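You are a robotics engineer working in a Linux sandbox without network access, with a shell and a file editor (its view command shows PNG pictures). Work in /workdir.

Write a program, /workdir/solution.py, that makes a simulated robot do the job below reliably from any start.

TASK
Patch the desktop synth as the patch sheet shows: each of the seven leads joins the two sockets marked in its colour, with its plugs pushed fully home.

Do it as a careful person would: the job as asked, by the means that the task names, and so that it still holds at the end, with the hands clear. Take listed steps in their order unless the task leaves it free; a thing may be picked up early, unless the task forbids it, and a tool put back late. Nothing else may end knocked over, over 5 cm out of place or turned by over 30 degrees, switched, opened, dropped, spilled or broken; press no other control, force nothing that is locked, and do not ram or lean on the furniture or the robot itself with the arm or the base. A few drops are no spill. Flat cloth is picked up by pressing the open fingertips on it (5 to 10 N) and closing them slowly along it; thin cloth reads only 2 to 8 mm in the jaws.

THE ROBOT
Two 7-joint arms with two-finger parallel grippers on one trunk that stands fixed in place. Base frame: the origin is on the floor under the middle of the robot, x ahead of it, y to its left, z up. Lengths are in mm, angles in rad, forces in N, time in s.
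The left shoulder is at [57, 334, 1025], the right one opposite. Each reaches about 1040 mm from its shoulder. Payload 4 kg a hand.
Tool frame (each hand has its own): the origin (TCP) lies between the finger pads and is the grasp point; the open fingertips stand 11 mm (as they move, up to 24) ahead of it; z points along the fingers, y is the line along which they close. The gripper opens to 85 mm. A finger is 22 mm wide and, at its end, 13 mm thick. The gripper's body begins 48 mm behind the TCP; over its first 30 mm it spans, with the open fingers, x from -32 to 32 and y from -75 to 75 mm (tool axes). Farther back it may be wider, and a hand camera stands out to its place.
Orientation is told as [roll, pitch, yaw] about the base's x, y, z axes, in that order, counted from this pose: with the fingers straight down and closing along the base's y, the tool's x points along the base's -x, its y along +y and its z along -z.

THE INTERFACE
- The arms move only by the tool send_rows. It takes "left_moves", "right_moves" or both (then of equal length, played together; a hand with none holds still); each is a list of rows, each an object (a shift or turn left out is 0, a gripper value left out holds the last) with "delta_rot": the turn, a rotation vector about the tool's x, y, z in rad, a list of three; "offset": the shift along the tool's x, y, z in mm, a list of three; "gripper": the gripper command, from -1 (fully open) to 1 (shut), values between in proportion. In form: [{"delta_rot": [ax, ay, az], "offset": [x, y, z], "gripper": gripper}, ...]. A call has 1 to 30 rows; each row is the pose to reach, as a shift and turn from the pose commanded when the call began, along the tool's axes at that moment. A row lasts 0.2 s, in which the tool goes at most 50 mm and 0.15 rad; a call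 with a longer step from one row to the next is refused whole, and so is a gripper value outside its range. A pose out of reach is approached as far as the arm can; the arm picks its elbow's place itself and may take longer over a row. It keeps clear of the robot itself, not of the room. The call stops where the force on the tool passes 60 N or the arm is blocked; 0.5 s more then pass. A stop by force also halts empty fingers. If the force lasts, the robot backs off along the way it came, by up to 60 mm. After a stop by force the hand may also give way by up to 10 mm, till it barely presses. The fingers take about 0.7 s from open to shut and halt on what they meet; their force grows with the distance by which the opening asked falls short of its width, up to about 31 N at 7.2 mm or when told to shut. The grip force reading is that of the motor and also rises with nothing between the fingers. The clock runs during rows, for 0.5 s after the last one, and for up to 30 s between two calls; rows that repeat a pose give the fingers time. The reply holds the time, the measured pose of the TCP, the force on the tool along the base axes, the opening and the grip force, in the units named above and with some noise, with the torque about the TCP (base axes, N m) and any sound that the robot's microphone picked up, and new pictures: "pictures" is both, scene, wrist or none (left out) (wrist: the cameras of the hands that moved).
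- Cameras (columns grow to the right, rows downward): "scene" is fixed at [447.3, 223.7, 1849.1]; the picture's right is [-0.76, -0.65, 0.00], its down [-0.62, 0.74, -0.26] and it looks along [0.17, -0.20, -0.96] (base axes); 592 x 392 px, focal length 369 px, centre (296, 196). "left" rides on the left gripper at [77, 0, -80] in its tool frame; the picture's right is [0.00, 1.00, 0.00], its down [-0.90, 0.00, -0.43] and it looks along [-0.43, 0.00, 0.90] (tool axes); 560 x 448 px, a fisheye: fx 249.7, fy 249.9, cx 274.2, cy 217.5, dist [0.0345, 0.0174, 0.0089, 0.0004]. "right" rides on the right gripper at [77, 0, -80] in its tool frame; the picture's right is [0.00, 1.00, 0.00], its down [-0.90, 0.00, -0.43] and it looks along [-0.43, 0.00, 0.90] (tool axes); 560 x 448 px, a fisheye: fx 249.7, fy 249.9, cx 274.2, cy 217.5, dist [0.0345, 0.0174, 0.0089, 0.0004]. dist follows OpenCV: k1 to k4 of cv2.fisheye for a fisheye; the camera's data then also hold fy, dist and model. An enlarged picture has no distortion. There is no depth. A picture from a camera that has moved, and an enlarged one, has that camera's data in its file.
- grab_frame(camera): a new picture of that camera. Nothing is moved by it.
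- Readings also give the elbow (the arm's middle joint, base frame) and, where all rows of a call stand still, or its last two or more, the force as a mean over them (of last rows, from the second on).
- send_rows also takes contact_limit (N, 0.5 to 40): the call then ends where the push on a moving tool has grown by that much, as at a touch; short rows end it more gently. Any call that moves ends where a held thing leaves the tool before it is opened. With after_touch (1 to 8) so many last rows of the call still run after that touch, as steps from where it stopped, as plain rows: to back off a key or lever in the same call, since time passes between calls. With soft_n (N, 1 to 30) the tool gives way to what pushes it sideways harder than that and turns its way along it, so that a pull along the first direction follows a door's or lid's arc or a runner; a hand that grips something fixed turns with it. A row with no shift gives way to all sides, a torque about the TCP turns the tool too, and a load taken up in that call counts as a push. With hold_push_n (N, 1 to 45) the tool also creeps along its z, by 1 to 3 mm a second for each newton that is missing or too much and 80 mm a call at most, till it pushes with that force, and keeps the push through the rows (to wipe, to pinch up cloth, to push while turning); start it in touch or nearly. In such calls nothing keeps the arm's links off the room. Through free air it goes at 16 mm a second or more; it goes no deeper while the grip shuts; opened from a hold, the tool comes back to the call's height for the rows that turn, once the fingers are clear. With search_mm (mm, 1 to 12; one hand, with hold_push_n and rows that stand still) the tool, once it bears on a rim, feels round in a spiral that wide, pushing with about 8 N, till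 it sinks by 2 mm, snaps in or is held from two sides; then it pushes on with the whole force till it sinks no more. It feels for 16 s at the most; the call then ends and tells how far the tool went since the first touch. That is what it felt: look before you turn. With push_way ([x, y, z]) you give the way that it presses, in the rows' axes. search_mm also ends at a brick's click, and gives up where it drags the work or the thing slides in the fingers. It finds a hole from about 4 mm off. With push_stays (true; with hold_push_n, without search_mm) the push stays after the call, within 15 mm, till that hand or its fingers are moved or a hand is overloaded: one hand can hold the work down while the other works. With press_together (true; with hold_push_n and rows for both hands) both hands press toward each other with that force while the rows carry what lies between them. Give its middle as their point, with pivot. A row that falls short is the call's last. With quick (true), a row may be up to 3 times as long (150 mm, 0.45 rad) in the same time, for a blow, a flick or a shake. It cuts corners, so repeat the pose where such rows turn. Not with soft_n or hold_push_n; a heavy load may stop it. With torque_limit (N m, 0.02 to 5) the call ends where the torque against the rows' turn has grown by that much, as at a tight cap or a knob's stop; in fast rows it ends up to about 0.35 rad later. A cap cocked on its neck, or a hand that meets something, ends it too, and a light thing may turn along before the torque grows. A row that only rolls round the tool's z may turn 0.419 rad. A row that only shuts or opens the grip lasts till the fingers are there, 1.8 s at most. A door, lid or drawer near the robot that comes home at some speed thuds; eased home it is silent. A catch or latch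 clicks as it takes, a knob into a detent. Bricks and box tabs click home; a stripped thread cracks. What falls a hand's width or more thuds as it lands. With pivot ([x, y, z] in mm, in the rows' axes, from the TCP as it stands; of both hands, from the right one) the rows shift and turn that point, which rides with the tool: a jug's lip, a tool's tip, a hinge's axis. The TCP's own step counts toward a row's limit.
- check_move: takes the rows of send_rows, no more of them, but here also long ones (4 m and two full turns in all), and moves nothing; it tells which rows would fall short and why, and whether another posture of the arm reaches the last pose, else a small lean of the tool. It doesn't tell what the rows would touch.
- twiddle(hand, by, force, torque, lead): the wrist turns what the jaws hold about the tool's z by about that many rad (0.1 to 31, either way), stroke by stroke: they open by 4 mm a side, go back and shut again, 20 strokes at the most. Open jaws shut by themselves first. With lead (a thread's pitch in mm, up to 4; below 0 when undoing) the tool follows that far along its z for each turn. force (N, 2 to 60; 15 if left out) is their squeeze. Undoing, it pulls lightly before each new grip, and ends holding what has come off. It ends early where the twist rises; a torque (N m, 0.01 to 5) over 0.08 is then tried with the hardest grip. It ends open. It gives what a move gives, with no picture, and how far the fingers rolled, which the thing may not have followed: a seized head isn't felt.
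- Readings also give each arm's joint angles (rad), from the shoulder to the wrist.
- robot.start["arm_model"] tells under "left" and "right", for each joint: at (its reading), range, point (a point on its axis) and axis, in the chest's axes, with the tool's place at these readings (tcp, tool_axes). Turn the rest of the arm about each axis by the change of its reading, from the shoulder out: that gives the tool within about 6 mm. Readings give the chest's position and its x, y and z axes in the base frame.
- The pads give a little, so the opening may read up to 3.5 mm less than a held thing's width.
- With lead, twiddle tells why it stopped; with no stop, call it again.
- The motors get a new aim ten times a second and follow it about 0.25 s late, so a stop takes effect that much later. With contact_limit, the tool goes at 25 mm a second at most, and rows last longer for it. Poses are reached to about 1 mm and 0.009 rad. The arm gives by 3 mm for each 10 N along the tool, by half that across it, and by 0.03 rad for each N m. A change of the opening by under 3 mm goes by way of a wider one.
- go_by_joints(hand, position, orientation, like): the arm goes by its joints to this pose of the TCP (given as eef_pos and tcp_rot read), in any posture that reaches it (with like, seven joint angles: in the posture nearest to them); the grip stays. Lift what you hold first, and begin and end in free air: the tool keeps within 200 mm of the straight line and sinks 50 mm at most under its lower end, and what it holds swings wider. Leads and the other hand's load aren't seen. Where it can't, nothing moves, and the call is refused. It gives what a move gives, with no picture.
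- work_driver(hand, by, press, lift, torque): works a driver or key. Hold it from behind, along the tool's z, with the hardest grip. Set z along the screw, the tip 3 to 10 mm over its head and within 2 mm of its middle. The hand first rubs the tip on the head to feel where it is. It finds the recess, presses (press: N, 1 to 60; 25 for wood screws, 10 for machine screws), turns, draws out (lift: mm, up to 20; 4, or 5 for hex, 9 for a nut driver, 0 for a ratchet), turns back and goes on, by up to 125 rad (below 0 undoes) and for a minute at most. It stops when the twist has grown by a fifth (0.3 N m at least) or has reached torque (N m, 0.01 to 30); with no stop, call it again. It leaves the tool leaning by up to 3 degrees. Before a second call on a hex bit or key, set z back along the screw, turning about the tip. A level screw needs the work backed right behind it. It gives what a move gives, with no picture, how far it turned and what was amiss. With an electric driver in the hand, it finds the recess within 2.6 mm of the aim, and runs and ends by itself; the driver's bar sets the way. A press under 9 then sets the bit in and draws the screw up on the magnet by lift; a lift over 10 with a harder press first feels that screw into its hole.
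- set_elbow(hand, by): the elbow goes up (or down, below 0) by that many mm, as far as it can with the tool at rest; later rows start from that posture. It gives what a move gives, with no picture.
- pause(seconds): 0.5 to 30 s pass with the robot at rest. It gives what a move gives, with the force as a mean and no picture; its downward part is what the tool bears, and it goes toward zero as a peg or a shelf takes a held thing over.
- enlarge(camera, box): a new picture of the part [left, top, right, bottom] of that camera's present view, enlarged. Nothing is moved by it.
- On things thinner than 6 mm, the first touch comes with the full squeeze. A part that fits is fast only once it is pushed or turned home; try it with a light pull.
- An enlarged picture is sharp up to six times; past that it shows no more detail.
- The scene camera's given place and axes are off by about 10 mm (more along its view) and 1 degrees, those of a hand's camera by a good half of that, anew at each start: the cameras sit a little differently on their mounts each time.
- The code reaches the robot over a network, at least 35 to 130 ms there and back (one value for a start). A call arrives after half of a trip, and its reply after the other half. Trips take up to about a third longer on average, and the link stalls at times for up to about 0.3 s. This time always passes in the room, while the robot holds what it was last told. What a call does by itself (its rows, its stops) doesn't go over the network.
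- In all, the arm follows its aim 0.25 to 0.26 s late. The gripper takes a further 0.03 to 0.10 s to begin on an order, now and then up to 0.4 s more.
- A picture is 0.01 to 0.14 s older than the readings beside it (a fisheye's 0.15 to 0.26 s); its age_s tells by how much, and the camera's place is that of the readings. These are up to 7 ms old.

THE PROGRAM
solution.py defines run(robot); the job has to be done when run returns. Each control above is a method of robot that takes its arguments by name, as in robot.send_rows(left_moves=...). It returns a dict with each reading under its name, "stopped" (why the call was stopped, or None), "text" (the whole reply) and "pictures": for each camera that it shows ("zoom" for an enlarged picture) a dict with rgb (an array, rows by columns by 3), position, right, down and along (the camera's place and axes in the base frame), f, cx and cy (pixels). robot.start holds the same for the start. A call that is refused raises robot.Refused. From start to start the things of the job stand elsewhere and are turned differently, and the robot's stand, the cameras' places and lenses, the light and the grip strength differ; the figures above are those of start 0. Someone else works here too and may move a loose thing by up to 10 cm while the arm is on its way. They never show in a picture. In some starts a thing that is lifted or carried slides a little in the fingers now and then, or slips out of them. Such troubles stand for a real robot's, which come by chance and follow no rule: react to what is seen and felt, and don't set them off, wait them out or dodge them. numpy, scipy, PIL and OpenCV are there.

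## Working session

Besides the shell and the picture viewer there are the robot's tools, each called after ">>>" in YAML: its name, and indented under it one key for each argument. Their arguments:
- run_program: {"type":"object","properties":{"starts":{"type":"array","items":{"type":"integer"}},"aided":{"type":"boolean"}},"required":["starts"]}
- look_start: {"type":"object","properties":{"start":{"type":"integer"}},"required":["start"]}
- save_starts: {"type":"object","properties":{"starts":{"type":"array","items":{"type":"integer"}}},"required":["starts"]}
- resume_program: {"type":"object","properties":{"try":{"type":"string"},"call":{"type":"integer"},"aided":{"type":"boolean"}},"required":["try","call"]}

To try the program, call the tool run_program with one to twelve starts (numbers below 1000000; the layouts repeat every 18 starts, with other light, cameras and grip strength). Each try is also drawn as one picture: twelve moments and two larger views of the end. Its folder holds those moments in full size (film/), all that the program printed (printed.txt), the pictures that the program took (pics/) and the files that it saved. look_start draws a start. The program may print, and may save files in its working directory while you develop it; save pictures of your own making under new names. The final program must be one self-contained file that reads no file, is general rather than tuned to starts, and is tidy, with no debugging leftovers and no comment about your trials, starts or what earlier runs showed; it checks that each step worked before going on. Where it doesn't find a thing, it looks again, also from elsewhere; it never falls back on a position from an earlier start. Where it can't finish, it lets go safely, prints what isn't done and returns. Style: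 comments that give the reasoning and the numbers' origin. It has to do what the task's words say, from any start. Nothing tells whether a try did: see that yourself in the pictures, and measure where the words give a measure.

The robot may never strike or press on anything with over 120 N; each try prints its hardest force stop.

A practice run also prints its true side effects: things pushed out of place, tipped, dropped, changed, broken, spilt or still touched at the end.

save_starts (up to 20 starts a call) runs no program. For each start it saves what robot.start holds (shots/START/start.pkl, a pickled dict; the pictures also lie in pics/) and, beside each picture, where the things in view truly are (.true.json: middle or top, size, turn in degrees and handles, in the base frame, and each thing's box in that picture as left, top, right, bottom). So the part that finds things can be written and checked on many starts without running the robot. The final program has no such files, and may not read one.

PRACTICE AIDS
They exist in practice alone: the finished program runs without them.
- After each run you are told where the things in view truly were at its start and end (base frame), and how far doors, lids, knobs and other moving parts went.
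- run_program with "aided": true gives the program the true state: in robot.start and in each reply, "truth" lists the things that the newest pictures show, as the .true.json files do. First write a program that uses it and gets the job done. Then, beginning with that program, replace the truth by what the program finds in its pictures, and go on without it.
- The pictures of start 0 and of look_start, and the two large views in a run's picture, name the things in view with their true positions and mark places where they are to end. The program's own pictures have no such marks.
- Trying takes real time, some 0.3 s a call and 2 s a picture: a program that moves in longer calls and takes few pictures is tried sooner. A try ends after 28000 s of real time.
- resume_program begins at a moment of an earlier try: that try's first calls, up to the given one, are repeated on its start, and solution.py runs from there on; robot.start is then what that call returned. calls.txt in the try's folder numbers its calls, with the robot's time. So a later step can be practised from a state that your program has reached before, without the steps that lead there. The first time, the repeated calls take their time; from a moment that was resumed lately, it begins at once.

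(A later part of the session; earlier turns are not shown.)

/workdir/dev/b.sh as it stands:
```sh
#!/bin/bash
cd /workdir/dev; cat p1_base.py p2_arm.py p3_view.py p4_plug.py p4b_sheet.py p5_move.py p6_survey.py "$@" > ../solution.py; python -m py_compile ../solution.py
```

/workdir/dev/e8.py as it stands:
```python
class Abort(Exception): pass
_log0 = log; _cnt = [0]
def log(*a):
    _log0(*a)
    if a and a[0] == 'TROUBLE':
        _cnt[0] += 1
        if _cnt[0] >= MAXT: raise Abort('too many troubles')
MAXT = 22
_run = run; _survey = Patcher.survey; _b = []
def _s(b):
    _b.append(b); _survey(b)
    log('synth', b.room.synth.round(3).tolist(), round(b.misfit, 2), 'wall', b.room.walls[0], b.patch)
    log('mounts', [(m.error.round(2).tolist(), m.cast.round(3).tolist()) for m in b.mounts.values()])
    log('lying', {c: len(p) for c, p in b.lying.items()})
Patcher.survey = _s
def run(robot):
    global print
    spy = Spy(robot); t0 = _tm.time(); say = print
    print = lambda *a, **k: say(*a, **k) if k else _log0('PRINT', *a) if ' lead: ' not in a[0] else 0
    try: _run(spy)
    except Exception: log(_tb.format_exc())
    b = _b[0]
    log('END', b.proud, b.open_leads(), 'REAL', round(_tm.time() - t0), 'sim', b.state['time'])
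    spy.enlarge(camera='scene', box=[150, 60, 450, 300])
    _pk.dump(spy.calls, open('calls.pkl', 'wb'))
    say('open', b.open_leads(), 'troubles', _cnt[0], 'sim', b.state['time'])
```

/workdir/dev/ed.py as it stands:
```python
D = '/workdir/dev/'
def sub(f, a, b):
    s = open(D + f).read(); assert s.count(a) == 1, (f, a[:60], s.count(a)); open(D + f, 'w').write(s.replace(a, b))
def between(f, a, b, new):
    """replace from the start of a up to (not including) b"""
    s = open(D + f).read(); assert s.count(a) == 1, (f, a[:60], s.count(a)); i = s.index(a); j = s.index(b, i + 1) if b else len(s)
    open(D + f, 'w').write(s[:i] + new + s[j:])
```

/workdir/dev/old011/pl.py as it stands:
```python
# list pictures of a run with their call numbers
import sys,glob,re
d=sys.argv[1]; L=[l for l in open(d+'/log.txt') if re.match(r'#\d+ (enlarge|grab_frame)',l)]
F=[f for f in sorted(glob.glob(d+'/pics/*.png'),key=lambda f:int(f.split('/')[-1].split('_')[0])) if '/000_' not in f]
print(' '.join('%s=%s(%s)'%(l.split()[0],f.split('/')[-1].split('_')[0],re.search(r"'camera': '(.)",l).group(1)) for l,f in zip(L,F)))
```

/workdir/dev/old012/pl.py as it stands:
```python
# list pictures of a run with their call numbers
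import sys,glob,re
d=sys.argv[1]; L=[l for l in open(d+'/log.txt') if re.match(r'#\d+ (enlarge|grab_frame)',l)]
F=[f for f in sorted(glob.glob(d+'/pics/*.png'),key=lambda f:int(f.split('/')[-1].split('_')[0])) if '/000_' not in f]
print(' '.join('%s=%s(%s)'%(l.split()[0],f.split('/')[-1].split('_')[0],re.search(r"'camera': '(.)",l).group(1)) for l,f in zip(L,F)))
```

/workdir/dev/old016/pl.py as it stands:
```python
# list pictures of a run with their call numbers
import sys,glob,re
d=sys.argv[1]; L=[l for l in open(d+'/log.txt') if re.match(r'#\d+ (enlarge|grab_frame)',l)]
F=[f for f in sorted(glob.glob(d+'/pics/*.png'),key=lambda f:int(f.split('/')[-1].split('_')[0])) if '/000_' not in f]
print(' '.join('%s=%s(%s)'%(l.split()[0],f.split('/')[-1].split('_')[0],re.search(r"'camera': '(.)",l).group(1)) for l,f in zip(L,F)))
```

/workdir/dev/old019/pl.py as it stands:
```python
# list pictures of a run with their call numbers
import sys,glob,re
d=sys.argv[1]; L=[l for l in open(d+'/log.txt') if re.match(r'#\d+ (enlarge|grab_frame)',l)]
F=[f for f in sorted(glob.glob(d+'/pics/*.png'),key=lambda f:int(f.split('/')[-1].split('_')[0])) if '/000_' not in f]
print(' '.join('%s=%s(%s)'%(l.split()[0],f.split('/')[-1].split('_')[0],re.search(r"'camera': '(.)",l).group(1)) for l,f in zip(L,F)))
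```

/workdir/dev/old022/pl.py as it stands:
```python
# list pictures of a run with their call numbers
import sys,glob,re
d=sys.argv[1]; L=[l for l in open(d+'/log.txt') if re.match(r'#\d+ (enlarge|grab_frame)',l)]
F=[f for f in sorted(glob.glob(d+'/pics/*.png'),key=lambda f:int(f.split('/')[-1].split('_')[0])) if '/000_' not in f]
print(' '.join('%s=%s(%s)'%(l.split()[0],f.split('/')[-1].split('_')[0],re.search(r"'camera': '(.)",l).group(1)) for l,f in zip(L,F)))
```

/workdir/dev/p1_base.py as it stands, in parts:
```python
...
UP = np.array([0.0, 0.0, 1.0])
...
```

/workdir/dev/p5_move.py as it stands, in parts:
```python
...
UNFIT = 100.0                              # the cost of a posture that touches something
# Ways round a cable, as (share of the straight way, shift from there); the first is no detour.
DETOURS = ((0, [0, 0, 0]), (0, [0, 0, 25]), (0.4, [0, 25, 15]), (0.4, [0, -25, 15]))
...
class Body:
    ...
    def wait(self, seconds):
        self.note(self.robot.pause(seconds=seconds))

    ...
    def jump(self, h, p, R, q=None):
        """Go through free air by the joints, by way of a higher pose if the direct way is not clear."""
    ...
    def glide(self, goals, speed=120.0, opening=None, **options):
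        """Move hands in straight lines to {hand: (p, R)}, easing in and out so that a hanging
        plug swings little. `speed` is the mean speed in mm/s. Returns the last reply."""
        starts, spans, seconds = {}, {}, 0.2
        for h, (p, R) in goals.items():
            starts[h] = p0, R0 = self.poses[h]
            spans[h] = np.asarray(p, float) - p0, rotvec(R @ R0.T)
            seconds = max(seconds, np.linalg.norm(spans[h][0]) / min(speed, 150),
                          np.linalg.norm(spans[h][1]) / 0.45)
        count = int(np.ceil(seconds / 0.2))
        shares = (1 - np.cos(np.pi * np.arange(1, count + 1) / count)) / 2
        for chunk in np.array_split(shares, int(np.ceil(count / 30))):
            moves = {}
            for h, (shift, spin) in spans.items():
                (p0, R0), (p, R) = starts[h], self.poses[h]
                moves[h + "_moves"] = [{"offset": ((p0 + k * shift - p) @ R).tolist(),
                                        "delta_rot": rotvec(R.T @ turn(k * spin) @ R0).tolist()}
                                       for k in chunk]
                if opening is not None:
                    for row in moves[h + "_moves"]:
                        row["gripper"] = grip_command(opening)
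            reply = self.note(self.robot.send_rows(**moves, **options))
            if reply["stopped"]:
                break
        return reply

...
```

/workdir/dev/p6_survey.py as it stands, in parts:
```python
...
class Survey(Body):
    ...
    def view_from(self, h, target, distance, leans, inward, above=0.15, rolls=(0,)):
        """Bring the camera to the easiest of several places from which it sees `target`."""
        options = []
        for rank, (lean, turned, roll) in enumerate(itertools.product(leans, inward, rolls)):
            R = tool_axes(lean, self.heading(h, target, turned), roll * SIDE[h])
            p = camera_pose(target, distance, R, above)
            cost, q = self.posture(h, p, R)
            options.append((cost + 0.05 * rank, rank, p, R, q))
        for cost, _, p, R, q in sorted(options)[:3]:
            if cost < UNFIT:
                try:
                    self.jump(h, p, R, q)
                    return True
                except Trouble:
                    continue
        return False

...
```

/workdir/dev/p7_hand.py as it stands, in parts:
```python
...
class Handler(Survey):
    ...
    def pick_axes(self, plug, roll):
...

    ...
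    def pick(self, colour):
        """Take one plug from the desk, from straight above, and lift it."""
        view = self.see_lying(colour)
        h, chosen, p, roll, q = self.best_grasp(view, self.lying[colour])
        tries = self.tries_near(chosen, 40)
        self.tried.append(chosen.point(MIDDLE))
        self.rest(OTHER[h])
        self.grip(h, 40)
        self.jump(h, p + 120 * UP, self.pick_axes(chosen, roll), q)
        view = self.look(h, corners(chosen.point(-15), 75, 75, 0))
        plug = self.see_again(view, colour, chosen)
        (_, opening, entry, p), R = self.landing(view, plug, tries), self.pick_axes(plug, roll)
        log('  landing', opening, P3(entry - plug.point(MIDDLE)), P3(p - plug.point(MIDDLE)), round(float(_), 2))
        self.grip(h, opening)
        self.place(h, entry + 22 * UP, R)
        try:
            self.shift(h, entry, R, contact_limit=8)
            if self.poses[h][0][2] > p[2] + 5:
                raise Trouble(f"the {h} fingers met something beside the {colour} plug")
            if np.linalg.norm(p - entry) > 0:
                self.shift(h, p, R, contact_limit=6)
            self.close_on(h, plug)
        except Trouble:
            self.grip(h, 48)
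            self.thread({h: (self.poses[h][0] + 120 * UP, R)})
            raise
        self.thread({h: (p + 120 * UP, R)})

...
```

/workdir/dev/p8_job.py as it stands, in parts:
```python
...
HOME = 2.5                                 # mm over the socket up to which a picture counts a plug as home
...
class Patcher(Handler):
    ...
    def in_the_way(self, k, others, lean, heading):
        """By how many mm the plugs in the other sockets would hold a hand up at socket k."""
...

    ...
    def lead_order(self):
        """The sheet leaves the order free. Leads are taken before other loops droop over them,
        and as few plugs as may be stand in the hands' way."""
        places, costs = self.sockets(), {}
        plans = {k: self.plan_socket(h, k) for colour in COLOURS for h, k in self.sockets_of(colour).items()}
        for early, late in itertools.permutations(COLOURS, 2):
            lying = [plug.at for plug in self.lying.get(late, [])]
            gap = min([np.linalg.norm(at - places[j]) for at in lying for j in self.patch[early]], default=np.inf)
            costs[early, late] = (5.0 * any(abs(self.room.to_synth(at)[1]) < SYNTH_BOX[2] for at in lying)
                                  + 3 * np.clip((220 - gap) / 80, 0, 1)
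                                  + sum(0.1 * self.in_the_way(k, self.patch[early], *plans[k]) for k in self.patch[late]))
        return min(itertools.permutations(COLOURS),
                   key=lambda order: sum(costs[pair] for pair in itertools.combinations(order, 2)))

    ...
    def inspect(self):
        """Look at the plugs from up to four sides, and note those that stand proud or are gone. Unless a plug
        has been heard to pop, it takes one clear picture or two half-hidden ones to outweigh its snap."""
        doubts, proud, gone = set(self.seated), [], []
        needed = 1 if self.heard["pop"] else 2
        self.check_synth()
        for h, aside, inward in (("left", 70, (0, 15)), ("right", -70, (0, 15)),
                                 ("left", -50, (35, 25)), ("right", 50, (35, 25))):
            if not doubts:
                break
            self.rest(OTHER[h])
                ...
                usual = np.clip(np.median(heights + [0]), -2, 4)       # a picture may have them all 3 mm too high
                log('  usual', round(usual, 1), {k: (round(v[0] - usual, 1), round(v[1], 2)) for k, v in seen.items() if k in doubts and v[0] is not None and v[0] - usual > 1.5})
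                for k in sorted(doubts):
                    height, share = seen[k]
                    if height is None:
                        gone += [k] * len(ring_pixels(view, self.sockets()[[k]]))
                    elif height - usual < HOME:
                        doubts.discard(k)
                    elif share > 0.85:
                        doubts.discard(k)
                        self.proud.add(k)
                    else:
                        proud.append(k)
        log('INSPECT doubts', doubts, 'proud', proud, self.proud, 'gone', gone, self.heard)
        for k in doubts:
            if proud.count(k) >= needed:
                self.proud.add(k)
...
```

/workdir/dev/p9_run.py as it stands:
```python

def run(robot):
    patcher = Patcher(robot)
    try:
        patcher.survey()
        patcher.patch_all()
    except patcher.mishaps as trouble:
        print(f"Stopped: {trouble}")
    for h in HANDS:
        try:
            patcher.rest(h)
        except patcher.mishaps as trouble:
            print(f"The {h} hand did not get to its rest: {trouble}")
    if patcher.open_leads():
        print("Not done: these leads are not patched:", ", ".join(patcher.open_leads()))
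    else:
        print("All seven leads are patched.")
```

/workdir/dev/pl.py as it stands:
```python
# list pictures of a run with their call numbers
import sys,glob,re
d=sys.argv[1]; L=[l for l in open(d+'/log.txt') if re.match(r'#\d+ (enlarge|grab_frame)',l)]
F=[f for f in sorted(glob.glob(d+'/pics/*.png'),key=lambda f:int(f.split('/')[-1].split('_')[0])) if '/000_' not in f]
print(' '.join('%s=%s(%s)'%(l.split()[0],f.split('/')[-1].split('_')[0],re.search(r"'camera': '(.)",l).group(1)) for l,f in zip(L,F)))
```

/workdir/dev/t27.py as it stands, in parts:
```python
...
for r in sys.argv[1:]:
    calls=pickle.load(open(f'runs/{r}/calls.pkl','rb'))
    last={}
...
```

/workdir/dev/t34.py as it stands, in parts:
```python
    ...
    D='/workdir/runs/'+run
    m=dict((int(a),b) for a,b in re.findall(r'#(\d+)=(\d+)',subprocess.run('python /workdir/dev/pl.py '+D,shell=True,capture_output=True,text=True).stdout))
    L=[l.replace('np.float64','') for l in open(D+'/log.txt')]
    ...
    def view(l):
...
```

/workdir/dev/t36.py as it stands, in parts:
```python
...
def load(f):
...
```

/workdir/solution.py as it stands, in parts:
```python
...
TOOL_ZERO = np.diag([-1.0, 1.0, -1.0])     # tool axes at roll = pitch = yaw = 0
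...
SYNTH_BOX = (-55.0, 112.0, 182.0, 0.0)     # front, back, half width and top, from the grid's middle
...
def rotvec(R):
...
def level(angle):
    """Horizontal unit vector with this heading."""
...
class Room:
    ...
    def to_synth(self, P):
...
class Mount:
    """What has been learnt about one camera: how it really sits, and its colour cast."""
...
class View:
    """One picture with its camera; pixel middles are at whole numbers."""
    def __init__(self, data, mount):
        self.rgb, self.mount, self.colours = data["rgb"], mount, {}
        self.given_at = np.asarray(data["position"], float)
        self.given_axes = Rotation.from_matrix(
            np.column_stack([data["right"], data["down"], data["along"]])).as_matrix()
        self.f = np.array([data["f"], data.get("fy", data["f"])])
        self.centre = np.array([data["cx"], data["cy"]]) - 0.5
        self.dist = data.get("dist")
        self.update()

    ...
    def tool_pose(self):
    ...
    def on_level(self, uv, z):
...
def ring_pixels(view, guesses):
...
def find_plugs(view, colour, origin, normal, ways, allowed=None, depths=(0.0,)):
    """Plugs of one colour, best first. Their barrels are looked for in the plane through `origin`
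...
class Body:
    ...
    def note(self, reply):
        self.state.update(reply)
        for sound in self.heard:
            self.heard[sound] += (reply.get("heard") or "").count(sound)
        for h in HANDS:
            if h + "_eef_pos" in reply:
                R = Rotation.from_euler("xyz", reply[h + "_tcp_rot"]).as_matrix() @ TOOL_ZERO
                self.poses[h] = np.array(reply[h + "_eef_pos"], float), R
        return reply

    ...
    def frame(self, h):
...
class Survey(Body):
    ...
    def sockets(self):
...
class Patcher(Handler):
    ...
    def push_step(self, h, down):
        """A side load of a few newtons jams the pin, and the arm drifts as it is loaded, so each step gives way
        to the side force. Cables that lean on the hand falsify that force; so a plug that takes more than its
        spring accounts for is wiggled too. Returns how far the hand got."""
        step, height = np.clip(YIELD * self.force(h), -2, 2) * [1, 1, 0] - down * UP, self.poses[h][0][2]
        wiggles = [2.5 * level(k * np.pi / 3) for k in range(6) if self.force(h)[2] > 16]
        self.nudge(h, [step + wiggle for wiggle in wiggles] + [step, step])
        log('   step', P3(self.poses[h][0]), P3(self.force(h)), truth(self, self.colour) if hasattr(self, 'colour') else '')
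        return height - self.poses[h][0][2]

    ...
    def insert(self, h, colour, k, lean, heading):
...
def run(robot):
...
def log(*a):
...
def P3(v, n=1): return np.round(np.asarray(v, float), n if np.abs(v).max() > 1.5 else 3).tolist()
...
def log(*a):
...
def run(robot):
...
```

```bash
cd /workdir; grep -nE "^(LEAD|INJECT|TROUBLE|LOST|  landing|   grasp|  scan)|enlarge" runs/023_start295/log.txt | sed -n '/INJECT lane2/,/t 442/p' | cut -c1-170 | head -50; python dev/pl.py runs/023_start295 | sed -n 1,200p | tr '\n' ' ' | cut -c1-1500
```

```text
312:INJECT lane2 right
316:TROUBLE purple the lead has slipped out of the right hand t 348.7
318:LOST right
321:#167 enlarge t= {'camera': 'left', 'box': [96, 0, 468, 297]}
326:#171 enlarge t= {'camera': 'right', 'box': [146, 5, 407, 263]}
330:#174 enlarge t= {'camera': 'right', 'box': [124, 0, 419, 285]}
331:  scan purple [([626.8, 28.4, 747.2], [0.364, 0.931], 0.98)]
333:#176 enlarge t= {'camera': 'right', 'box': [143, 6, 403, 263]}
334:   grasp [615.9, 12.9, 765.2] left 0 [0.04, 102.01, 0.16, 0.0, 0.0, 0.01, 0.28, 0.0]
335:   grasp [615.9, 12.9, 765.2] left 180 [0.23, 102.08, 0.16, 0.0, 0.45, 0.01, 0.28, 0.0]
336:   grasp [615.9, 12.9, 765.2] right 0 [0.11, 102.0, 0.16, 0.0, 0.0, 1.2, 0.0, 0.0]
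337:   grasp [615.9, 12.9, 765.2] right 180 [0.0, 102.01, 0.16, 0.0, 0.45, 1.2, 0.0, 0.0]
338:TROUBLE purple no plug of the lead can be grasped where it lies t 370.6
342:#180 enlarge t= {'camera': 'left', 'box': [95, 0, 468, 296]}
346:#183 enlarge t= {'camera': 'right', 'box': [145, 8, 405, 263]}
347:   grasp [616.5, 12.4, 765.2] left 0 [0.04, 102.05, 0.16, 0.0, 0.0, 0.01, 0.28, 0.0]
348:   grasp [616.5, 12.4, 765.2] left 180 [0.23, 102.12, 0.16, 0.0, 0.45, 0.01, 0.28, 0.0]
349:   grasp [616.5, 12.4, 765.2] right 0 [0.11, 102.04, 0.16, 0.0, 0.0, 1.2, 0.0, 0.0]
350:   grasp [616.5, 12.4, 765.2] right 180 [0.0, 102.04, 0.16, 0.0, 0.45, 1.2, 0.0, 0.0]
351:   grasp [513.5, -88.1, 765.2] left 0 [0.134, 0.085, 0.008, 0.955, 0.0, 0.004, 0.953, 0.0]
352:   grasp [513.5, -88.1, 765.2] left 180 [0.078, 0.001, 0.008, 0.955, 0.45, 0.004, 0.953, 0.0]
353:   grasp [513.5, -88.1, 765.2] right 0 [1.89, 1.71, 0.01, 0.96, 0.0, 0.7, 0.0, 0.0]
354:   grasp [513.5, -88.1, 765.2] right 180 [0.027, 0.0, 0.008, 0.955, 0.45, 0.696, 0.0, 0.0]
357:#186 enlarge t= {'camera': 'right', 'box': [167, 71, 390, 287]}
358:  landing 36 [0.0, 0.0, 18.0] [0.0, 0.0, 18.0] 0.0
365:TROUBLE purple the right jaws closed to 3.7 mm, not on a barrel t 407.1
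369:#196 enlarge t= {'camera': 'left', 'box': [96, 0, 469, 296]}
374:#200 enlarge t= {'camera': 'right', 'box': [145, 6, 405, 263]}
375:   grasp [619.3, 11.4, 765.2] left 0 [0.04, 102.33, 0.13, 0.0, 0.0, 0.01, 0.29, 0.0]
376:   grasp [619.3, 11.4, 765.2] left 180 [0.23, 102.4, 0.13, 0.0, 0.45, 0.01, 0.29, 0.0]
377:   grasp [619.3, 11.4, 765.2] right 0 [0.11, 102.33, 0.13, 0.0, 0.0, 1.2, 0.0, 0.0]
378:   grasp [619.3, 11.4, 765.2] right 180 [0.01, 102.33, 0.13, 0.0, 0.45, 1.2, 0.0, 0.0]
379:TROUBLE purple no plug of the lead can be grasped where it lies t 425.5
383:#204 enlarge t= {'camera': 'left', 'box': [95, 0, 468, 297]}
387:#207 enlarge t= {'camera': 'right', 'box': [145, 7, 405, 263]}
388:   grasp [616.0, 12.1, 765.2] left 0 [0.04, 102.03, 0.15, 0.0, 0.0, 0.01, 0.29, 0.0]
389:   grasp [616.0, 12.1, 765.2] left 180 [0.23, 102.1, 0.15, 0.0, 0.45, 0.01, 0.29, 0.0]
390:   grasp [616.0, 12.1, 765.2] right 0 [0.11, 102.02, 0.15, 0.0, 0.0, 1.2, 0.0, 0.0]
391:   grasp [616.0, 12.1, 765.2] right 180 [0.0, 102.02, 0.15, 0.0, 0.45, 1.2, 0.0, 0.0]
392:TROUBLE purple no plug of the lead can be grasped where it lies t 442.1
#2=003(r) #4=005(r) #5=006(r) #7=009(r) #9=011(r) #11=014(r) #14=019(l) #15=020(l) #17=022(l) #19=025(l) #21=027(l) #24=031(r) #26=034(r) #27=035(r) #29=037(r) #30=038(r) #33=042(l) #35=045(l) #37=047(l) #40=051(r) #44=057(l) #53=068(r) #55=071(r) #57=073(r) #59=075(r) #66=084(l) #68=087(l) #70=089(l) #72=091(l) #74=093(l) #76=096(l) #78=098(l) #86=108(r) #88=110(r) #90=112(r) #95=118(r) #99=123(r) #117=143(l) #134=162(l) #136=164(l) #139=168(l) #150=180(r) #152=182(r) #154=185(r) #156=187(r) #167=199(l) #171=204(r) #173=206(r) #174=207(r) #176=209(r) #180=213(l) #183=217(r) #186=220(r) #196=231(l) #200=235(r) #204=240(l) #207=243(r) #211=247(l) #214=251(r) #218=255(l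) #221=258(r) #225=263(l) #228=266(r) #232=270(l) #235=274(r) #239=278(l) #242=281(r) #245=284(r) #255=295(l) #257=297(l) #259=299(l) #261=302(l) #268=309(r) #270=312(r) #272=314(r) #274=316(r) #276=318(r) #278=320(r) #283=325(r) #301=344(l) #306=350(r) #315=360(l) #318=363(l) #321=366(l) #324=369(l) #327=372(l) #330=376(l) #341=387(l) #345=392(r) #348=395(r) #358=405(l) #360=408(l) #362=410(l) #364=412(l) #367=415(l) #369=417(l) #376=425(r) #378=427(r) #380=429(r) #384=433(r) #386=435(r) #390=440(r) #409=459(l) #431=482(l) #433=484(l) #436=487(l) #452=504(l) #454=506(l) #457=509(l) #466=519(r) #468=521(r) #470=523(r) #472=525(r) #475=528(r) #482=535(l) #484=537(l) #486=539(l) #489=542(l) #493=547(r) #511=565(l) #529=584(l) #531=586(l) #535=590(r) #538=593(l) #541=596(r) #545=600(l) #548=603(r) #552=608(l) #555=6
```

```bash
cd /workdir; P=runs/023_start295/pics; python dev/mont.py v/a.png 3 0.6 $P/199_zoom.png $P/204_zoom.png $P/207_zoom.png $P/209_zoom.png $P/220_zoom.png $P/235_zoom.png; cat dev/mont.py | head -20; sed -n 60,92p runs/023_start283/log.txt | cut -c1-250
```

```text
import sys,cv2,numpy as np
# mont.py out cols scale files...
out,cols,sc=sys.argv[1],int(sys.argv[2]),float(sys.argv[3])
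ims=[]
for f in sys.argv[4:]:
    i=cv2.imread(f); i=cv2.resize(i,None,fx=sc,fy=sc,interpolation=cv2.INTER_AREA if sc<1 else cv2.INTER_CUBIC)
    i=np.clip(255*(i/255.)**0.8,0,255).astype(np.uint8)
    cv2.putText(i,f.split('/')[-1][:-4],(3,14),0,0.5,(0,255,255),1); ims.append(i)
H=max(i.shape[0] for i in ims); W=max(i.shape[1] for i in ims)
rows=(len(ims)+cols-1)//cols
o=np.zeros((rows*H,cols*W,3),np.uint8)
for k,i in enumerate(ims): o[k//cols*H:k//cols*H+i.shape[0],k%cols*W:k%cols*W+i.shape[1]]=i
cv2.imwrite(out,o)
ORDER ('yellow', 'green', 'white', 'purple')
LEAD yellow {'left': 1, 'right': 11} t 88.1
#39 go_by_joints t=93.5  | l [479.5, 195.1, 1059.8] F[-0.1, -0.4, -0.4] w85.2 q[1.27, 0.31, 1.45, 1.77, -0.65, 1.19, -1.95] e[113, 207, 1424]
#40 go_by_joints t=96.8  | r [661.3, -179.0, 1002.2] F[0.0, 0.7, 1.0] w85.0 q[0.56, 0.64, 0.66, 1.23, -0.52, 1.16, -2.59] e[280, -198, 1357]
#41 enlarge t= {'camera': 'right', 'box': [88, 18, 460, 286]}
  synth check right 0.75 16 [2.5, 2.4, 0.0, -0.0] 3.7
SYNTH MOVED
#42 go_by_joints t=98.7  | r [601.5, -212.4, 963.3] F[0.0, 0.1, -1.1] w85.0 q[0.45, 0.61, 0.45, 1.33, -0.32, 1.19, -2.54] e[279, -226, 1367]
#43 enlarge t= {'camera': 'right', 'box': [155, 16, 403, 260]}
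   grasp [619.5, -206.4, 766.2] right 0 [0.404, 0.364, 0.317, 0.001, 0.0, 1.139, 0.0, 0.0]
   grasp [619.5, -206.4, 766.2] right 180 [0.011, 0.2, 0.317, 0.001, 0.45, 1.139, 0.0, 0.0]
   grasp [576.0, -207.9, 766.2] right 0 [0.478, 0.212, 0.025, 0.541, 0.0, 1.157, 0.0, 0.0]
   grasp [576.0, -207.9, 766.2] right 180 [0.009, 0.0, 0.025, 0.541, 0.45, 1.157, 0.0, 0.0]
#44 send_rows t=100.3  | r [601.8, -212.3, 963.3] F[1.1, 0.5, 0.2] w39.8 q[0.45, 0.61, 0.46, 1.33, -0.32, 1.19, -2.54] e[282, -229, 1369]
#45 go_by_joints t=103.5  | r [619.3, -206.9, 886.3] F[0.2, -1.1, 0.6] w39.8 q[0.23, 0.76, 0.02, 1.26, -0.02, 1.13, -1.71] e[342, -270, 1330]
#46 enlarge t= {'camera': 'right', 'box': [195, 111, 366, 265]}
  landing 36 [0.0, 0.0, 18.0] [0.0, 0.0, 18.0] 0.02
#47 send_rows t=104.5  | r [619.2, -206.8, 886.4] F[0.4, 0.0, -0.1] w35.9 q[0.23, 0.76, 0.02, 1.26, -0.02, 1.13, -1.71] e[344, -269, 1328]
#48 send_rows t=106.9  | r [620.1, -205.0, 787.6] F[-0.5, 1.3, 0.0] w35.9 q[0.23, 0.89, 0.03, 1.34, -0.03, 0.92, -1.69] e[378, -260, 1289]
#49 send_rows t=108.2 {'contact_limit': 8} | r [620.6, -204.9, 783.5] F[-0.6, -0.1, 0.0] w35.9 q[0.23, 0.89, 0.02, 1.36, -0.03, 0.89, -1.68] e[379, -261, 1289] stopped in row 1 (right hand): the force on the tool changed by as much as was asked; the 
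#50 send_rows t=109.2  | r [620.5, -205.1, 783.3] F[-0.1, -0.2, -0.2] w48.1 q[0.23, 0.89, 0.02, 1.35, -0.03, 0.9, -1.68] e[379, -259, 1289]
#51 send_rows t=114.6 {'contact_limit': 5} | r [621.4, -204.8, 904.3] F[0.6, 0.0, -0.5] w48.1 q[0.24, 0.74, 0.04, 1.23, -0.03, 1.17, -1.68] e[335, -268, 1336]
TROUBLE yellow the right fingers met something beside the yellow plug t 114.6
#52 pause t=115.9 {'seconds': 0.8}
#53 send_rows t=117.1  | r [621.4, -204.8, 903.9] F[0.0, 0.0, -0.2] w85.1 q[0.24, 0.74, 0.04, 1.23, -0.03, 1.17, -1.68] e[335, -268, 1336]
#54 go_by_joints t=120.5  | r [669.5, -187.8, 1002.5] F[-0.4, -0.5, -1.3] w85.1 q[0.26, 0.62, 0.17, 1.16, -0.24, 1.15, -2.58] e[299, -273, 1367]
#55 enlarge t= {'camera': 'right', 'box': [77, 0, 446, 296]}
  synth check right 0.75 16 [-2.6, -3.2, 0.0, 0.0] 4.8
SYNTH MOVED
#56 go_by_joints t=122.6  | r [597.9, -217.9, 963.7] F[-0.5, 0.5, -1.1] w85.1 q[0.43, 0.59, 0.42, 1.35, -0.29, 1.18, -2.56] e[276, -238, 1372]
#57 enlarge t= {'camera': 'right', 'box': [156, 16, 403, 259]}
   grasp [620.0, -206.1, 766.2] right 0 [0.41, 0.39, 0.34, 0.0, 0.0, 1.14, 0.0, 3.0]
   grasp [620.0, -206.1, 766.2] right 180 [0.01, 0.23, 0.34, 0.0, 0.45, 1.14, 0.0, 3.0]
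```

View /workdir/v/a.png

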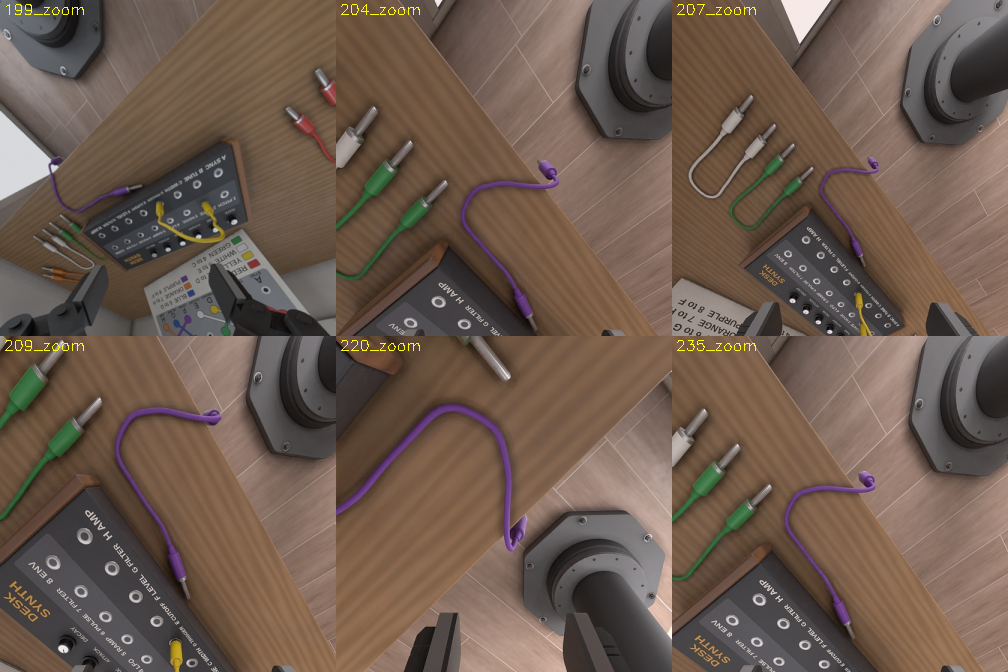

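```bash
cd /workdir; cat dev/pl.py; cat > dev/t37.py <<'E'
import sys,json,pickle,glob,re,os; sys.path.insert(0,'/workdir'); os.chdir('/tmp')
from solution import *
import subprocess
rows=[]
for d in sorted(glob.glob('/workdir/runs/02[13]_start*')):
    calls=pickle.load(open(d+'/calls.pkl','rb')); C={c[0]:c for c in calls}
    m=dict((int(a),b) for a,b in re.findall(r'#(\d+)=(\d+)',subprocess.run(['python','/workdir/dev/pl.py',d],capture_output=True,text=True).stdout))
    last=None
    for l in open(d+'/log.txt'):
        if l.startswith('#'): last=int(l.split()[0][1:])
        if l.startswith('  synth check') and C[last-1][1]=='go_by_joints':
            h=l.split()[2]; dv=eval(l[l.index('['):l.index(']')+1]); 
            try: j=json.load(open(f'{d}/pics/{m[last]}_zoom.json'))
            except Exception as e: continue
            j['rgb']=None; p,R=View(j,Mount()).tool_pose()
            r=C[last-1][3]; p0=np.array(r[h+'_eef_pos']); R0=Rotation.from_euler('xyz',r[h+'_tcp_rot']).as_matrix()@TOOL_ZERO
            rows.append((np.hypot(*dv[:2]),np.linalg.norm(p-p0),np.linalg.norm(rotvec(R@R0.T))*1000,j.get('age_s',0),d[-8:],last,dv[:2],(p-p0).round(1)))
a=np.array([r[:4] for r in rows],float); print(len(a)); print(np.corrcoef(a.T).round(2).tolist()); print(np.percentile(a,[50,75,90,97],axis=0).round(2).tolist())
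for r in sorted(rows,key=lambda r:-r[0])[:14]: print([round(float(x),2) for x in r[:4]],*r[4:])
E
python dev/t37.py
```

```text
# list pictures of a run with their call numbers
import sys,glob,re
d=sys.argv[1]; L=[l for l in open(d+'/log.txt') if re.match(r'#\d+ (enlarge|grab_frame)',l)]
F=[f for f in sorted(glob.glob(d+'/pics/*.png'),key=lambda f:int(f.split('/')[-1].split('_')[0])) if '/000_' not in f]
print(' '.join('%s=%s(%s)'%(l.split()[0],f.split('/')[-1].split('_')[0],re.search(r"'camera': '(.)",l).group(1)) for l,f in zip(L,F)))
230
[[1.0, -0.11, 0.15, 0.25], [-0.11, 1.0, -0.02, -0.17], [0.15, -0.02, 1.0, 0.32], [0.25, -0.17, 0.32, 1.0]]
[[0.71, 0.8, 1.85, 0.21], [1.11, 1.04, 2.46, 0.23], [1.53, 1.28, 3.21, 0.24], [2.14, 2.89, 4.07, 0.25]]
[4.12, 0.67, 2.66, 0.24] start283 55 [-2.6, -3.2] [-0.6  0.3  0.1]
[3.47, 0.98, 3.44, 0.24] start283 41 [2.5, 2.4] [-0.6  0.7  0.4]
[3.36, 0.38, 2.55, 0.24] start286 186 [3.1, -1.3] [ 0.1 -0.2 -0.3]
[3.0, 1.07, 1.28, 0.25] start286 135 [-2.7, 1.3] [-0.2 -0.9 -0.6]
[2.98, 0.39, 1.99, 0.22] start286 170 [2.3, -1.9] [-0.2 -0.3 -0.2]
[2.36, 0.74, 1.38, 0.21] start297 40 [1.4, 1.9] [ 0.4 -0.1 -0.6]
[2.14, 0.72, 1.76, 0.19] start240 149 [-1.3, 1.7] [-0.1 -0.  -0.7]
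[2.14, 0.84, 1.05, 0.24] start292 450 [0.4, 2.1] [-0.3  0.8  0.2]
[1.96, 0.9, 2.11, 0.24] start288 600 [0.5, 1.9] [-0.2  0.5  0.7]
[1.93, 0.48, 2.27, 0.21] start244 197 [1.8, -0.7] [-0.4  0.2  0.1]
[1.92, 0.72, 4.09, 0.25] start294 398 [-1.34, 1.377] [-0.2  0.  -0.7]
[1.8, 0.79, 1.41, 0.23] start286 370 [-1.7, 0.6] [ 0.1 -0.4 -0.7]
[1.8, 0.7, 1.17, 0.23] start299 144 [1.0, 1.5] [-0.3  0.1  0.6]
[1.77, 0.6, 2.86, 0.23] start283 508 [0.996, 1.467] [-0.   0.4  0.4]
```

```bash
cd /workdir; python - <<'E'
import sys; sys.path.insert(0,'dev')
from ed import *
sub('p6_survey.py','''                    self.jump(h, p, R, q)
                    return True''','''                    self.jump(h, p, R, q)
                    self.wait(SETTLE_TIME)
                    return True''')
sub('p7_hand.py','''        self.jump(h, p + 120 * UP, self.pick_axes(chosen, roll), q)
''','''        self.jump(h, p + 120 * UP, self.pick_axes(chosen, roll), q)
        self.wait(SETTLE_TIME)
''')
sub('p5_move.py','''# Ways round a cable,''','''SETTLE_TIME = 0.5                          # s: the arm follows 0.25 s late, and a picture is as much older than its pose
# Ways round a cable,''')
sub('p8_job.py','elif share > 0.85:','elif share > 0.85 and height - usual > 2 * HOME:')
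sub('p8_job.py','''has been heard to pop, it takes one clear picture or two half-hidden ones to outweigh its snap."""''','''has been heard to pop, it takes one plain picture or two doubtful ones to outweigh its snap."""''')
E
python - <<'E'
import glob,re,numpy as np
a=[]
for f in sorted(glob.glob('/workdir/runs/02[01]_start*/log.txt')):
    for l in open(f):
        if l.startswith('  in hand'):
            fits=eval(l[l.index('->')+3:].split(' T[')[0]); k=int(fits[1][1]>fits[0][1]+0.2 and np.linalg.norm(fits[1][0])>3)
            a.append((np.linalg.norm(fits[k][0]),f.split('/')[3],l.strip()[:140]))
print(len(a),np.percentile([x[0] for x in a],[50,90,97,100]).round(1))
for x in sorted(a)[-8:]: print(x)
E
grep -lE "no longer where|^LOST" runs/02[01]_start*/log.txt
```

```text
336 [1.2 4.2 5.6 8. ]
(np.float64(6.372597586541928), '020_start209', 'in hand right [17.0, 0.0, 36.0] 38 -> [([1.8, -0.0, -0.7], 0.55), ([3.0, -5.6, -0.5], 0.93)]')
(np.float64(6.389053137985315), '020_start200', 'in hand right [18.3, 0.0, 35.7] 38 -> [([3.4, -0.1, -1.0], 0.7), ([4.0, -4.9, -0.9], 0.97)]')
(np.float64(6.398437309218557), '021_start244', 'in hand left [20.2, -0.0, 35.3] 38 -> [([0.457, -0.016, -0.174], 0.4), ([1.5, -6.2, -0.5], 0.87)]')
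(np.float64(6.410148204214938), '021_start244', 'in hand right [16.8, 0.0, 35.6] 38 -> [([1.8, -0.1, -1.5], 0.58), ([4.3, -4.6, -1.2], 0.9)]')
(np.float64(6.818357573492314), '020_start209', 'in hand right [18.3, 0.0, 36.3] 40 -> [([1.6, -0.1, -0.6], 0.57), ([2.6, -6.3, -0.2], 0.78)]')
(np.float64(6.866585760041158), '020_start203', 'in hand right [16.3, 0.0, 35.2] 38 -> [([0.839, -0.092, -0.422], 0.52), ([4.1, -5.5, -0.3], 0.85)]')
(np.float64(6.87386354243376), '021_start255', 'in hand left [18.3, 0.0, 37.1] 38 -> [([1.174, -0.031, -0.379], 0.44), ([2.2, -6.5, -0.4], 0.83)]')
(np.float64(8.003124389886741), '020_start199', 'in hand left [18.0, 0.0, 36.9] 38 -> [([-0.122, 0.055, -0.221], 0.57), ([0.8, -7.9, -1.0], 0.92)]')
```

```bash
cd /workdir; cat > dev/p0_head.py <<'E'
"""Patch the desktop synth as its patch sheet shows.

1. Survey: find the sockets, calibrate both hand cameras on them, read the sheet, note the leads.
2. For each lead: one hand lifts it, the other takes the plug that dangles, and the first takes its
   own plug anew, so that both plugs are held upright. Each pin is set in by light touches and
   pushed till the plug is heard to snap home.
3. Look at all plugs, and put right those that stand proud or have come out.

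Every step checks what it saw and felt, and raises Trouble if that is amiss. The next step is then
chosen from the lead's present state. Lengths are in mm and forces in N; leans and headings of a hand
are in degrees, other angles in rad. Poses are (place, axes) in the base frame.
"""

E
cat > dev/final.py <<'E'
import re,ast,sys
parts='p0_head p1_base p2_arm p3_view p4_plug p4b_sheet p5_move p6_survey p7_hand p8_job p9_run'.split()
src=''.join(open(f'/workdir/dev/{p}.py').read().rstrip('\n')+('\n\n' if p=='p0_head' else '\n\n\n') for p in parts).rstrip('\n')+'\n'
out=[l for l in src.split('\n') if not re.match(r'\s*log\(',l) and not l.endswith('# log')]
src='\n'.join(out); tree=ast.parse(src)
for w in ('log(','truth','P3(','open(','self.colour ','self.colour)'):
    for i,l in enumerate(out):
        if re.search(r'(?<![\w.])'+re.escape(w),l): print('LEFT',i+1,l)
# unused names
words=re.findall(r'[A-Za-z_]\w*',re.sub(r'#.*','',src)); from collections import Counter; c=Counter(words)
for n in ast.walk(tree):
    if isinstance(n,(ast.FunctionDef,ast.ClassDef)) and c[n.name]<2 and n.name!='run': print('unused def',n.name)
    if isinstance(n,ast.FunctionDef):
        st={x.id for x in ast.walk(n) if isinstance(x,ast.Name) and isinstance(x.ctx,ast.Store)}|{a.arg for a in n.args.args}
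        ld={x.id for x in ast.walk(n) if isinstance(x,ast.Name) and isinstance(x.ctx,ast.Load)}
        u=st-ld-{'_','self'}
        if u: print('unused in',n.name,n.lineno,u)
    if isinstance(n,ast.Attribute) and isinstance(n.ctx,ast.Store) and c[n.attr]<2: print('unused attr',n.attr)
for n in tree.body:
    if isinstance(n,ast.Assign):
        for x in ast.walk(n.targets[0]):
            if isinstance(x,ast.Name) and c[x.id]<2: print('unused const',x.id)
# undefined names
import builtins
glob={x.id for n in tree.body if isinstance(n,ast.Assign) for x in ast.walk(n) if isinstance(x,ast.Name) and isinstance(x.ctx,ast.Store)}|{n.name for n in tree.body if isinstance(n,(ast.FunctionDef,ast.ClassDef))}|{a.asname or a.name for n in tree.body if isinstance(n,(ast.Import,ast.ImportFrom)) for a in n.names}
def check(f):
    loc={x.id for x in ast.walk(f) if isinstance(x,ast.Name) and isinstance(x.ctx,ast.Store)}|{x.arg for x in ast.walk(f) if isinstance(x,ast.arg)}|{x.name for x in ast.walk(f) if isinstance(x,(ast.FunctionDef,ast.ExceptHandler))}
    for x in ast.walk(f):
        if isinstance(x,ast.Name) and x.id not in loc|glob and not hasattr(builtins,x.id): print('undefined',x.id,x.lineno)
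for n in tree.body:
    for f in (n.body if isinstance(n,ast.ClassDef) else [n]):
        if isinstance(f,ast.FunctionDef): check(f)
print([(i+1,len(l)) for i,l in enumerate(out) if len(l)>120], len(out))
open('/workdir/solution.py','w').write(src)
E
python dev/final.py; python -c "import solution"
```

```text
LEFT 384 # Each colour as a line from pale (with a highlight on it) to deep, in log(R/G), log(G/B).
unused in travel 881 {'R'}
[(679, 121), (1299, 124), (1471, 121), (1679, 122), (1698, 121), (1711, 121)] 2044
```

```bash
cd /workdir; for n in 679 1299 1471 1679 1698 1711; do sed -n ${n}p solution.py; done; grep -nE "#|\"\"\"" solution.py | grep -iE "start|trial|run |earlier|showed|layout|test|debug" 
```

```text
SETTLE_TIME = 0.5                          # s: the arm follows 0.25 s late, and a picture is as much older than its pose
        for plug in find_plugs(view, colour, middle, UP, ways, lambda places: np.linalg.norm(places - middle, axis=1) < 15):
            options.append((max(abs(plug.way @ level(np.radians(heading))), 0.35) + 0.02 * rank + 0.004 * cost, heading))
                                  + sum(0.1 * self.in_the_way(k, self.patch[early], *plans[k]) for k in self.patch[late]))
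                return np.r_[frame @ ((at - p) @ R - start.at * [1, 0, 1]) / [3, spread, 1], (way @ R - old.way) / 0.005]
        offsets = [view.on_level(uv, socket[2]) - sockets[free[i]] for i, uv in ring_pixels(view, sockets[free]).items()]
166:        """The postures on a straight move to a pose, for rows of starting postures. The robot
464:    """Sample points (along, sideways, toward the camera) with weights: the barrel and the start
1379:        from the side showed the plug is used too."""
```

```bash
cd /workdir; python - <<'E'
import sys; sys.path.insert(0,'dev')
from ed import *
sub('p5_move.py','# s: the arm follows 0.25 s late, and a picture is as much older than its pose','# s: the arm follows 0.25 s late, and a picture may be as old')
sub('p5_move.py','''        for h, (p, R) in goals.items():
            if np.linalg.norm(self.poses[h][0] - p) > 20:''','''        for h, (p, _) in goals.items():
            if np.linalg.norm(self.poses[h][0] - p) > 20:''')
sub('p7_hand.py','''        for plug in find_plugs(view, colour, middle, UP, ways, lambda places: np.linalg.norm(places - middle, axis=1) < 15):''',
'''        for plug in find_plugs(view, colour, middle, UP, ways, lambda at: np.linalg.norm(at - middle, axis=1) < 15):''')
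sub('p7_hand.py','''            options.append((max(abs(plug.way @ level(np.radians(heading))), 0.35) + 0.02 * rank + 0.004 * cost, heading))''',
'''            bow = abs(plug.way @ level(np.radians(heading)))
            options.append((max(bow, 0.35) + 0.02 * rank + 0.004 * cost, heading))''')
sub('p8_job.py','''            costs[early, late] = (5.0 * any(abs(self.room.to_synth(at)[1]) < SYNTH_BOX[2] for at in lying)
                                  + 3 * np.clip((220 - gap) / 80, 0, 1)
                                  + sum(0.1 * self.in_the_way(k, self.patch[early], *plans[k]) for k in self.patch[late]))''',
'''            in_front = any(abs(self.room.to_synth(at)[1]) < SYNTH_BOX[2] for at in lying)
            hindered = sum(self.in_the_way(k, self.patch[early], *plans[k]) for k in self.patch[late])
            costs[early, late] = 5.0 * in_front + 3 * np.clip((220 - gap) / 80, 0, 1) + 0.1 * hindered''')
sub('p8_job.py','''                return np.r_[frame @ ((at - p) @ R - start.at * [1, 0, 1]) / [3, spread, 1], (way @ R - old.way) / 0.005]''',
'''                slide = frame @ ((at - p) @ R - start.at * [1, 0, 1])
                return np.r_[slide / [3, spread, 1], (way @ R - old.way) / 0.005]''')
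sub('p8_job.py','''        offsets = [view.on_level(uv, socket[2]) - sockets[free[i]] for i, uv in ring_pixels(view, sockets[free]).items()]''',
'''        rings = ring_pixels(view, sockets[free])
        offsets = [view.on_level(uv, socket[2]) - sockets[free[i]] for i, uv in rings.items()]''')
E
dev/b.sh p7_hand.py p8_job.py p9_run.py dbg.py e8.py; timeout 500 python dev/k1.py 0 | tail -5; python dev/final.py; python -c "import solution"; md5sum solution.py; cp solution.py dev/sol024.py
```

```text
0 [ 700. -156.] t 842 [] []
     yl:38/-40 yr:38/40 gl:39/-40 gr:38/47 wl:39/-43 wr:39/44 pl:40/-47 pr:40/43 rl:39/-43 rr:39/39 ol:38/-47 or:39/44 bl:39/-45 br:38/37
     {'back_off': -0.66, 'bring_to_lane': -1.71, 'carry': 0.27, 'grip': -1.6, 'leave': 0.23, 'nudge': 0.21, 'pick': -1.6, 'release_to_dangle': -1.33, 'sink': 0.26, 'take': 0.28}
LEFT 384 # Each colour as a line from pale (with a highlight on it) to deep, in log(R/G), log(G/B).
[] 2047
3df23f19f2f6fce4b48084bf70e7f849  solution.py
```

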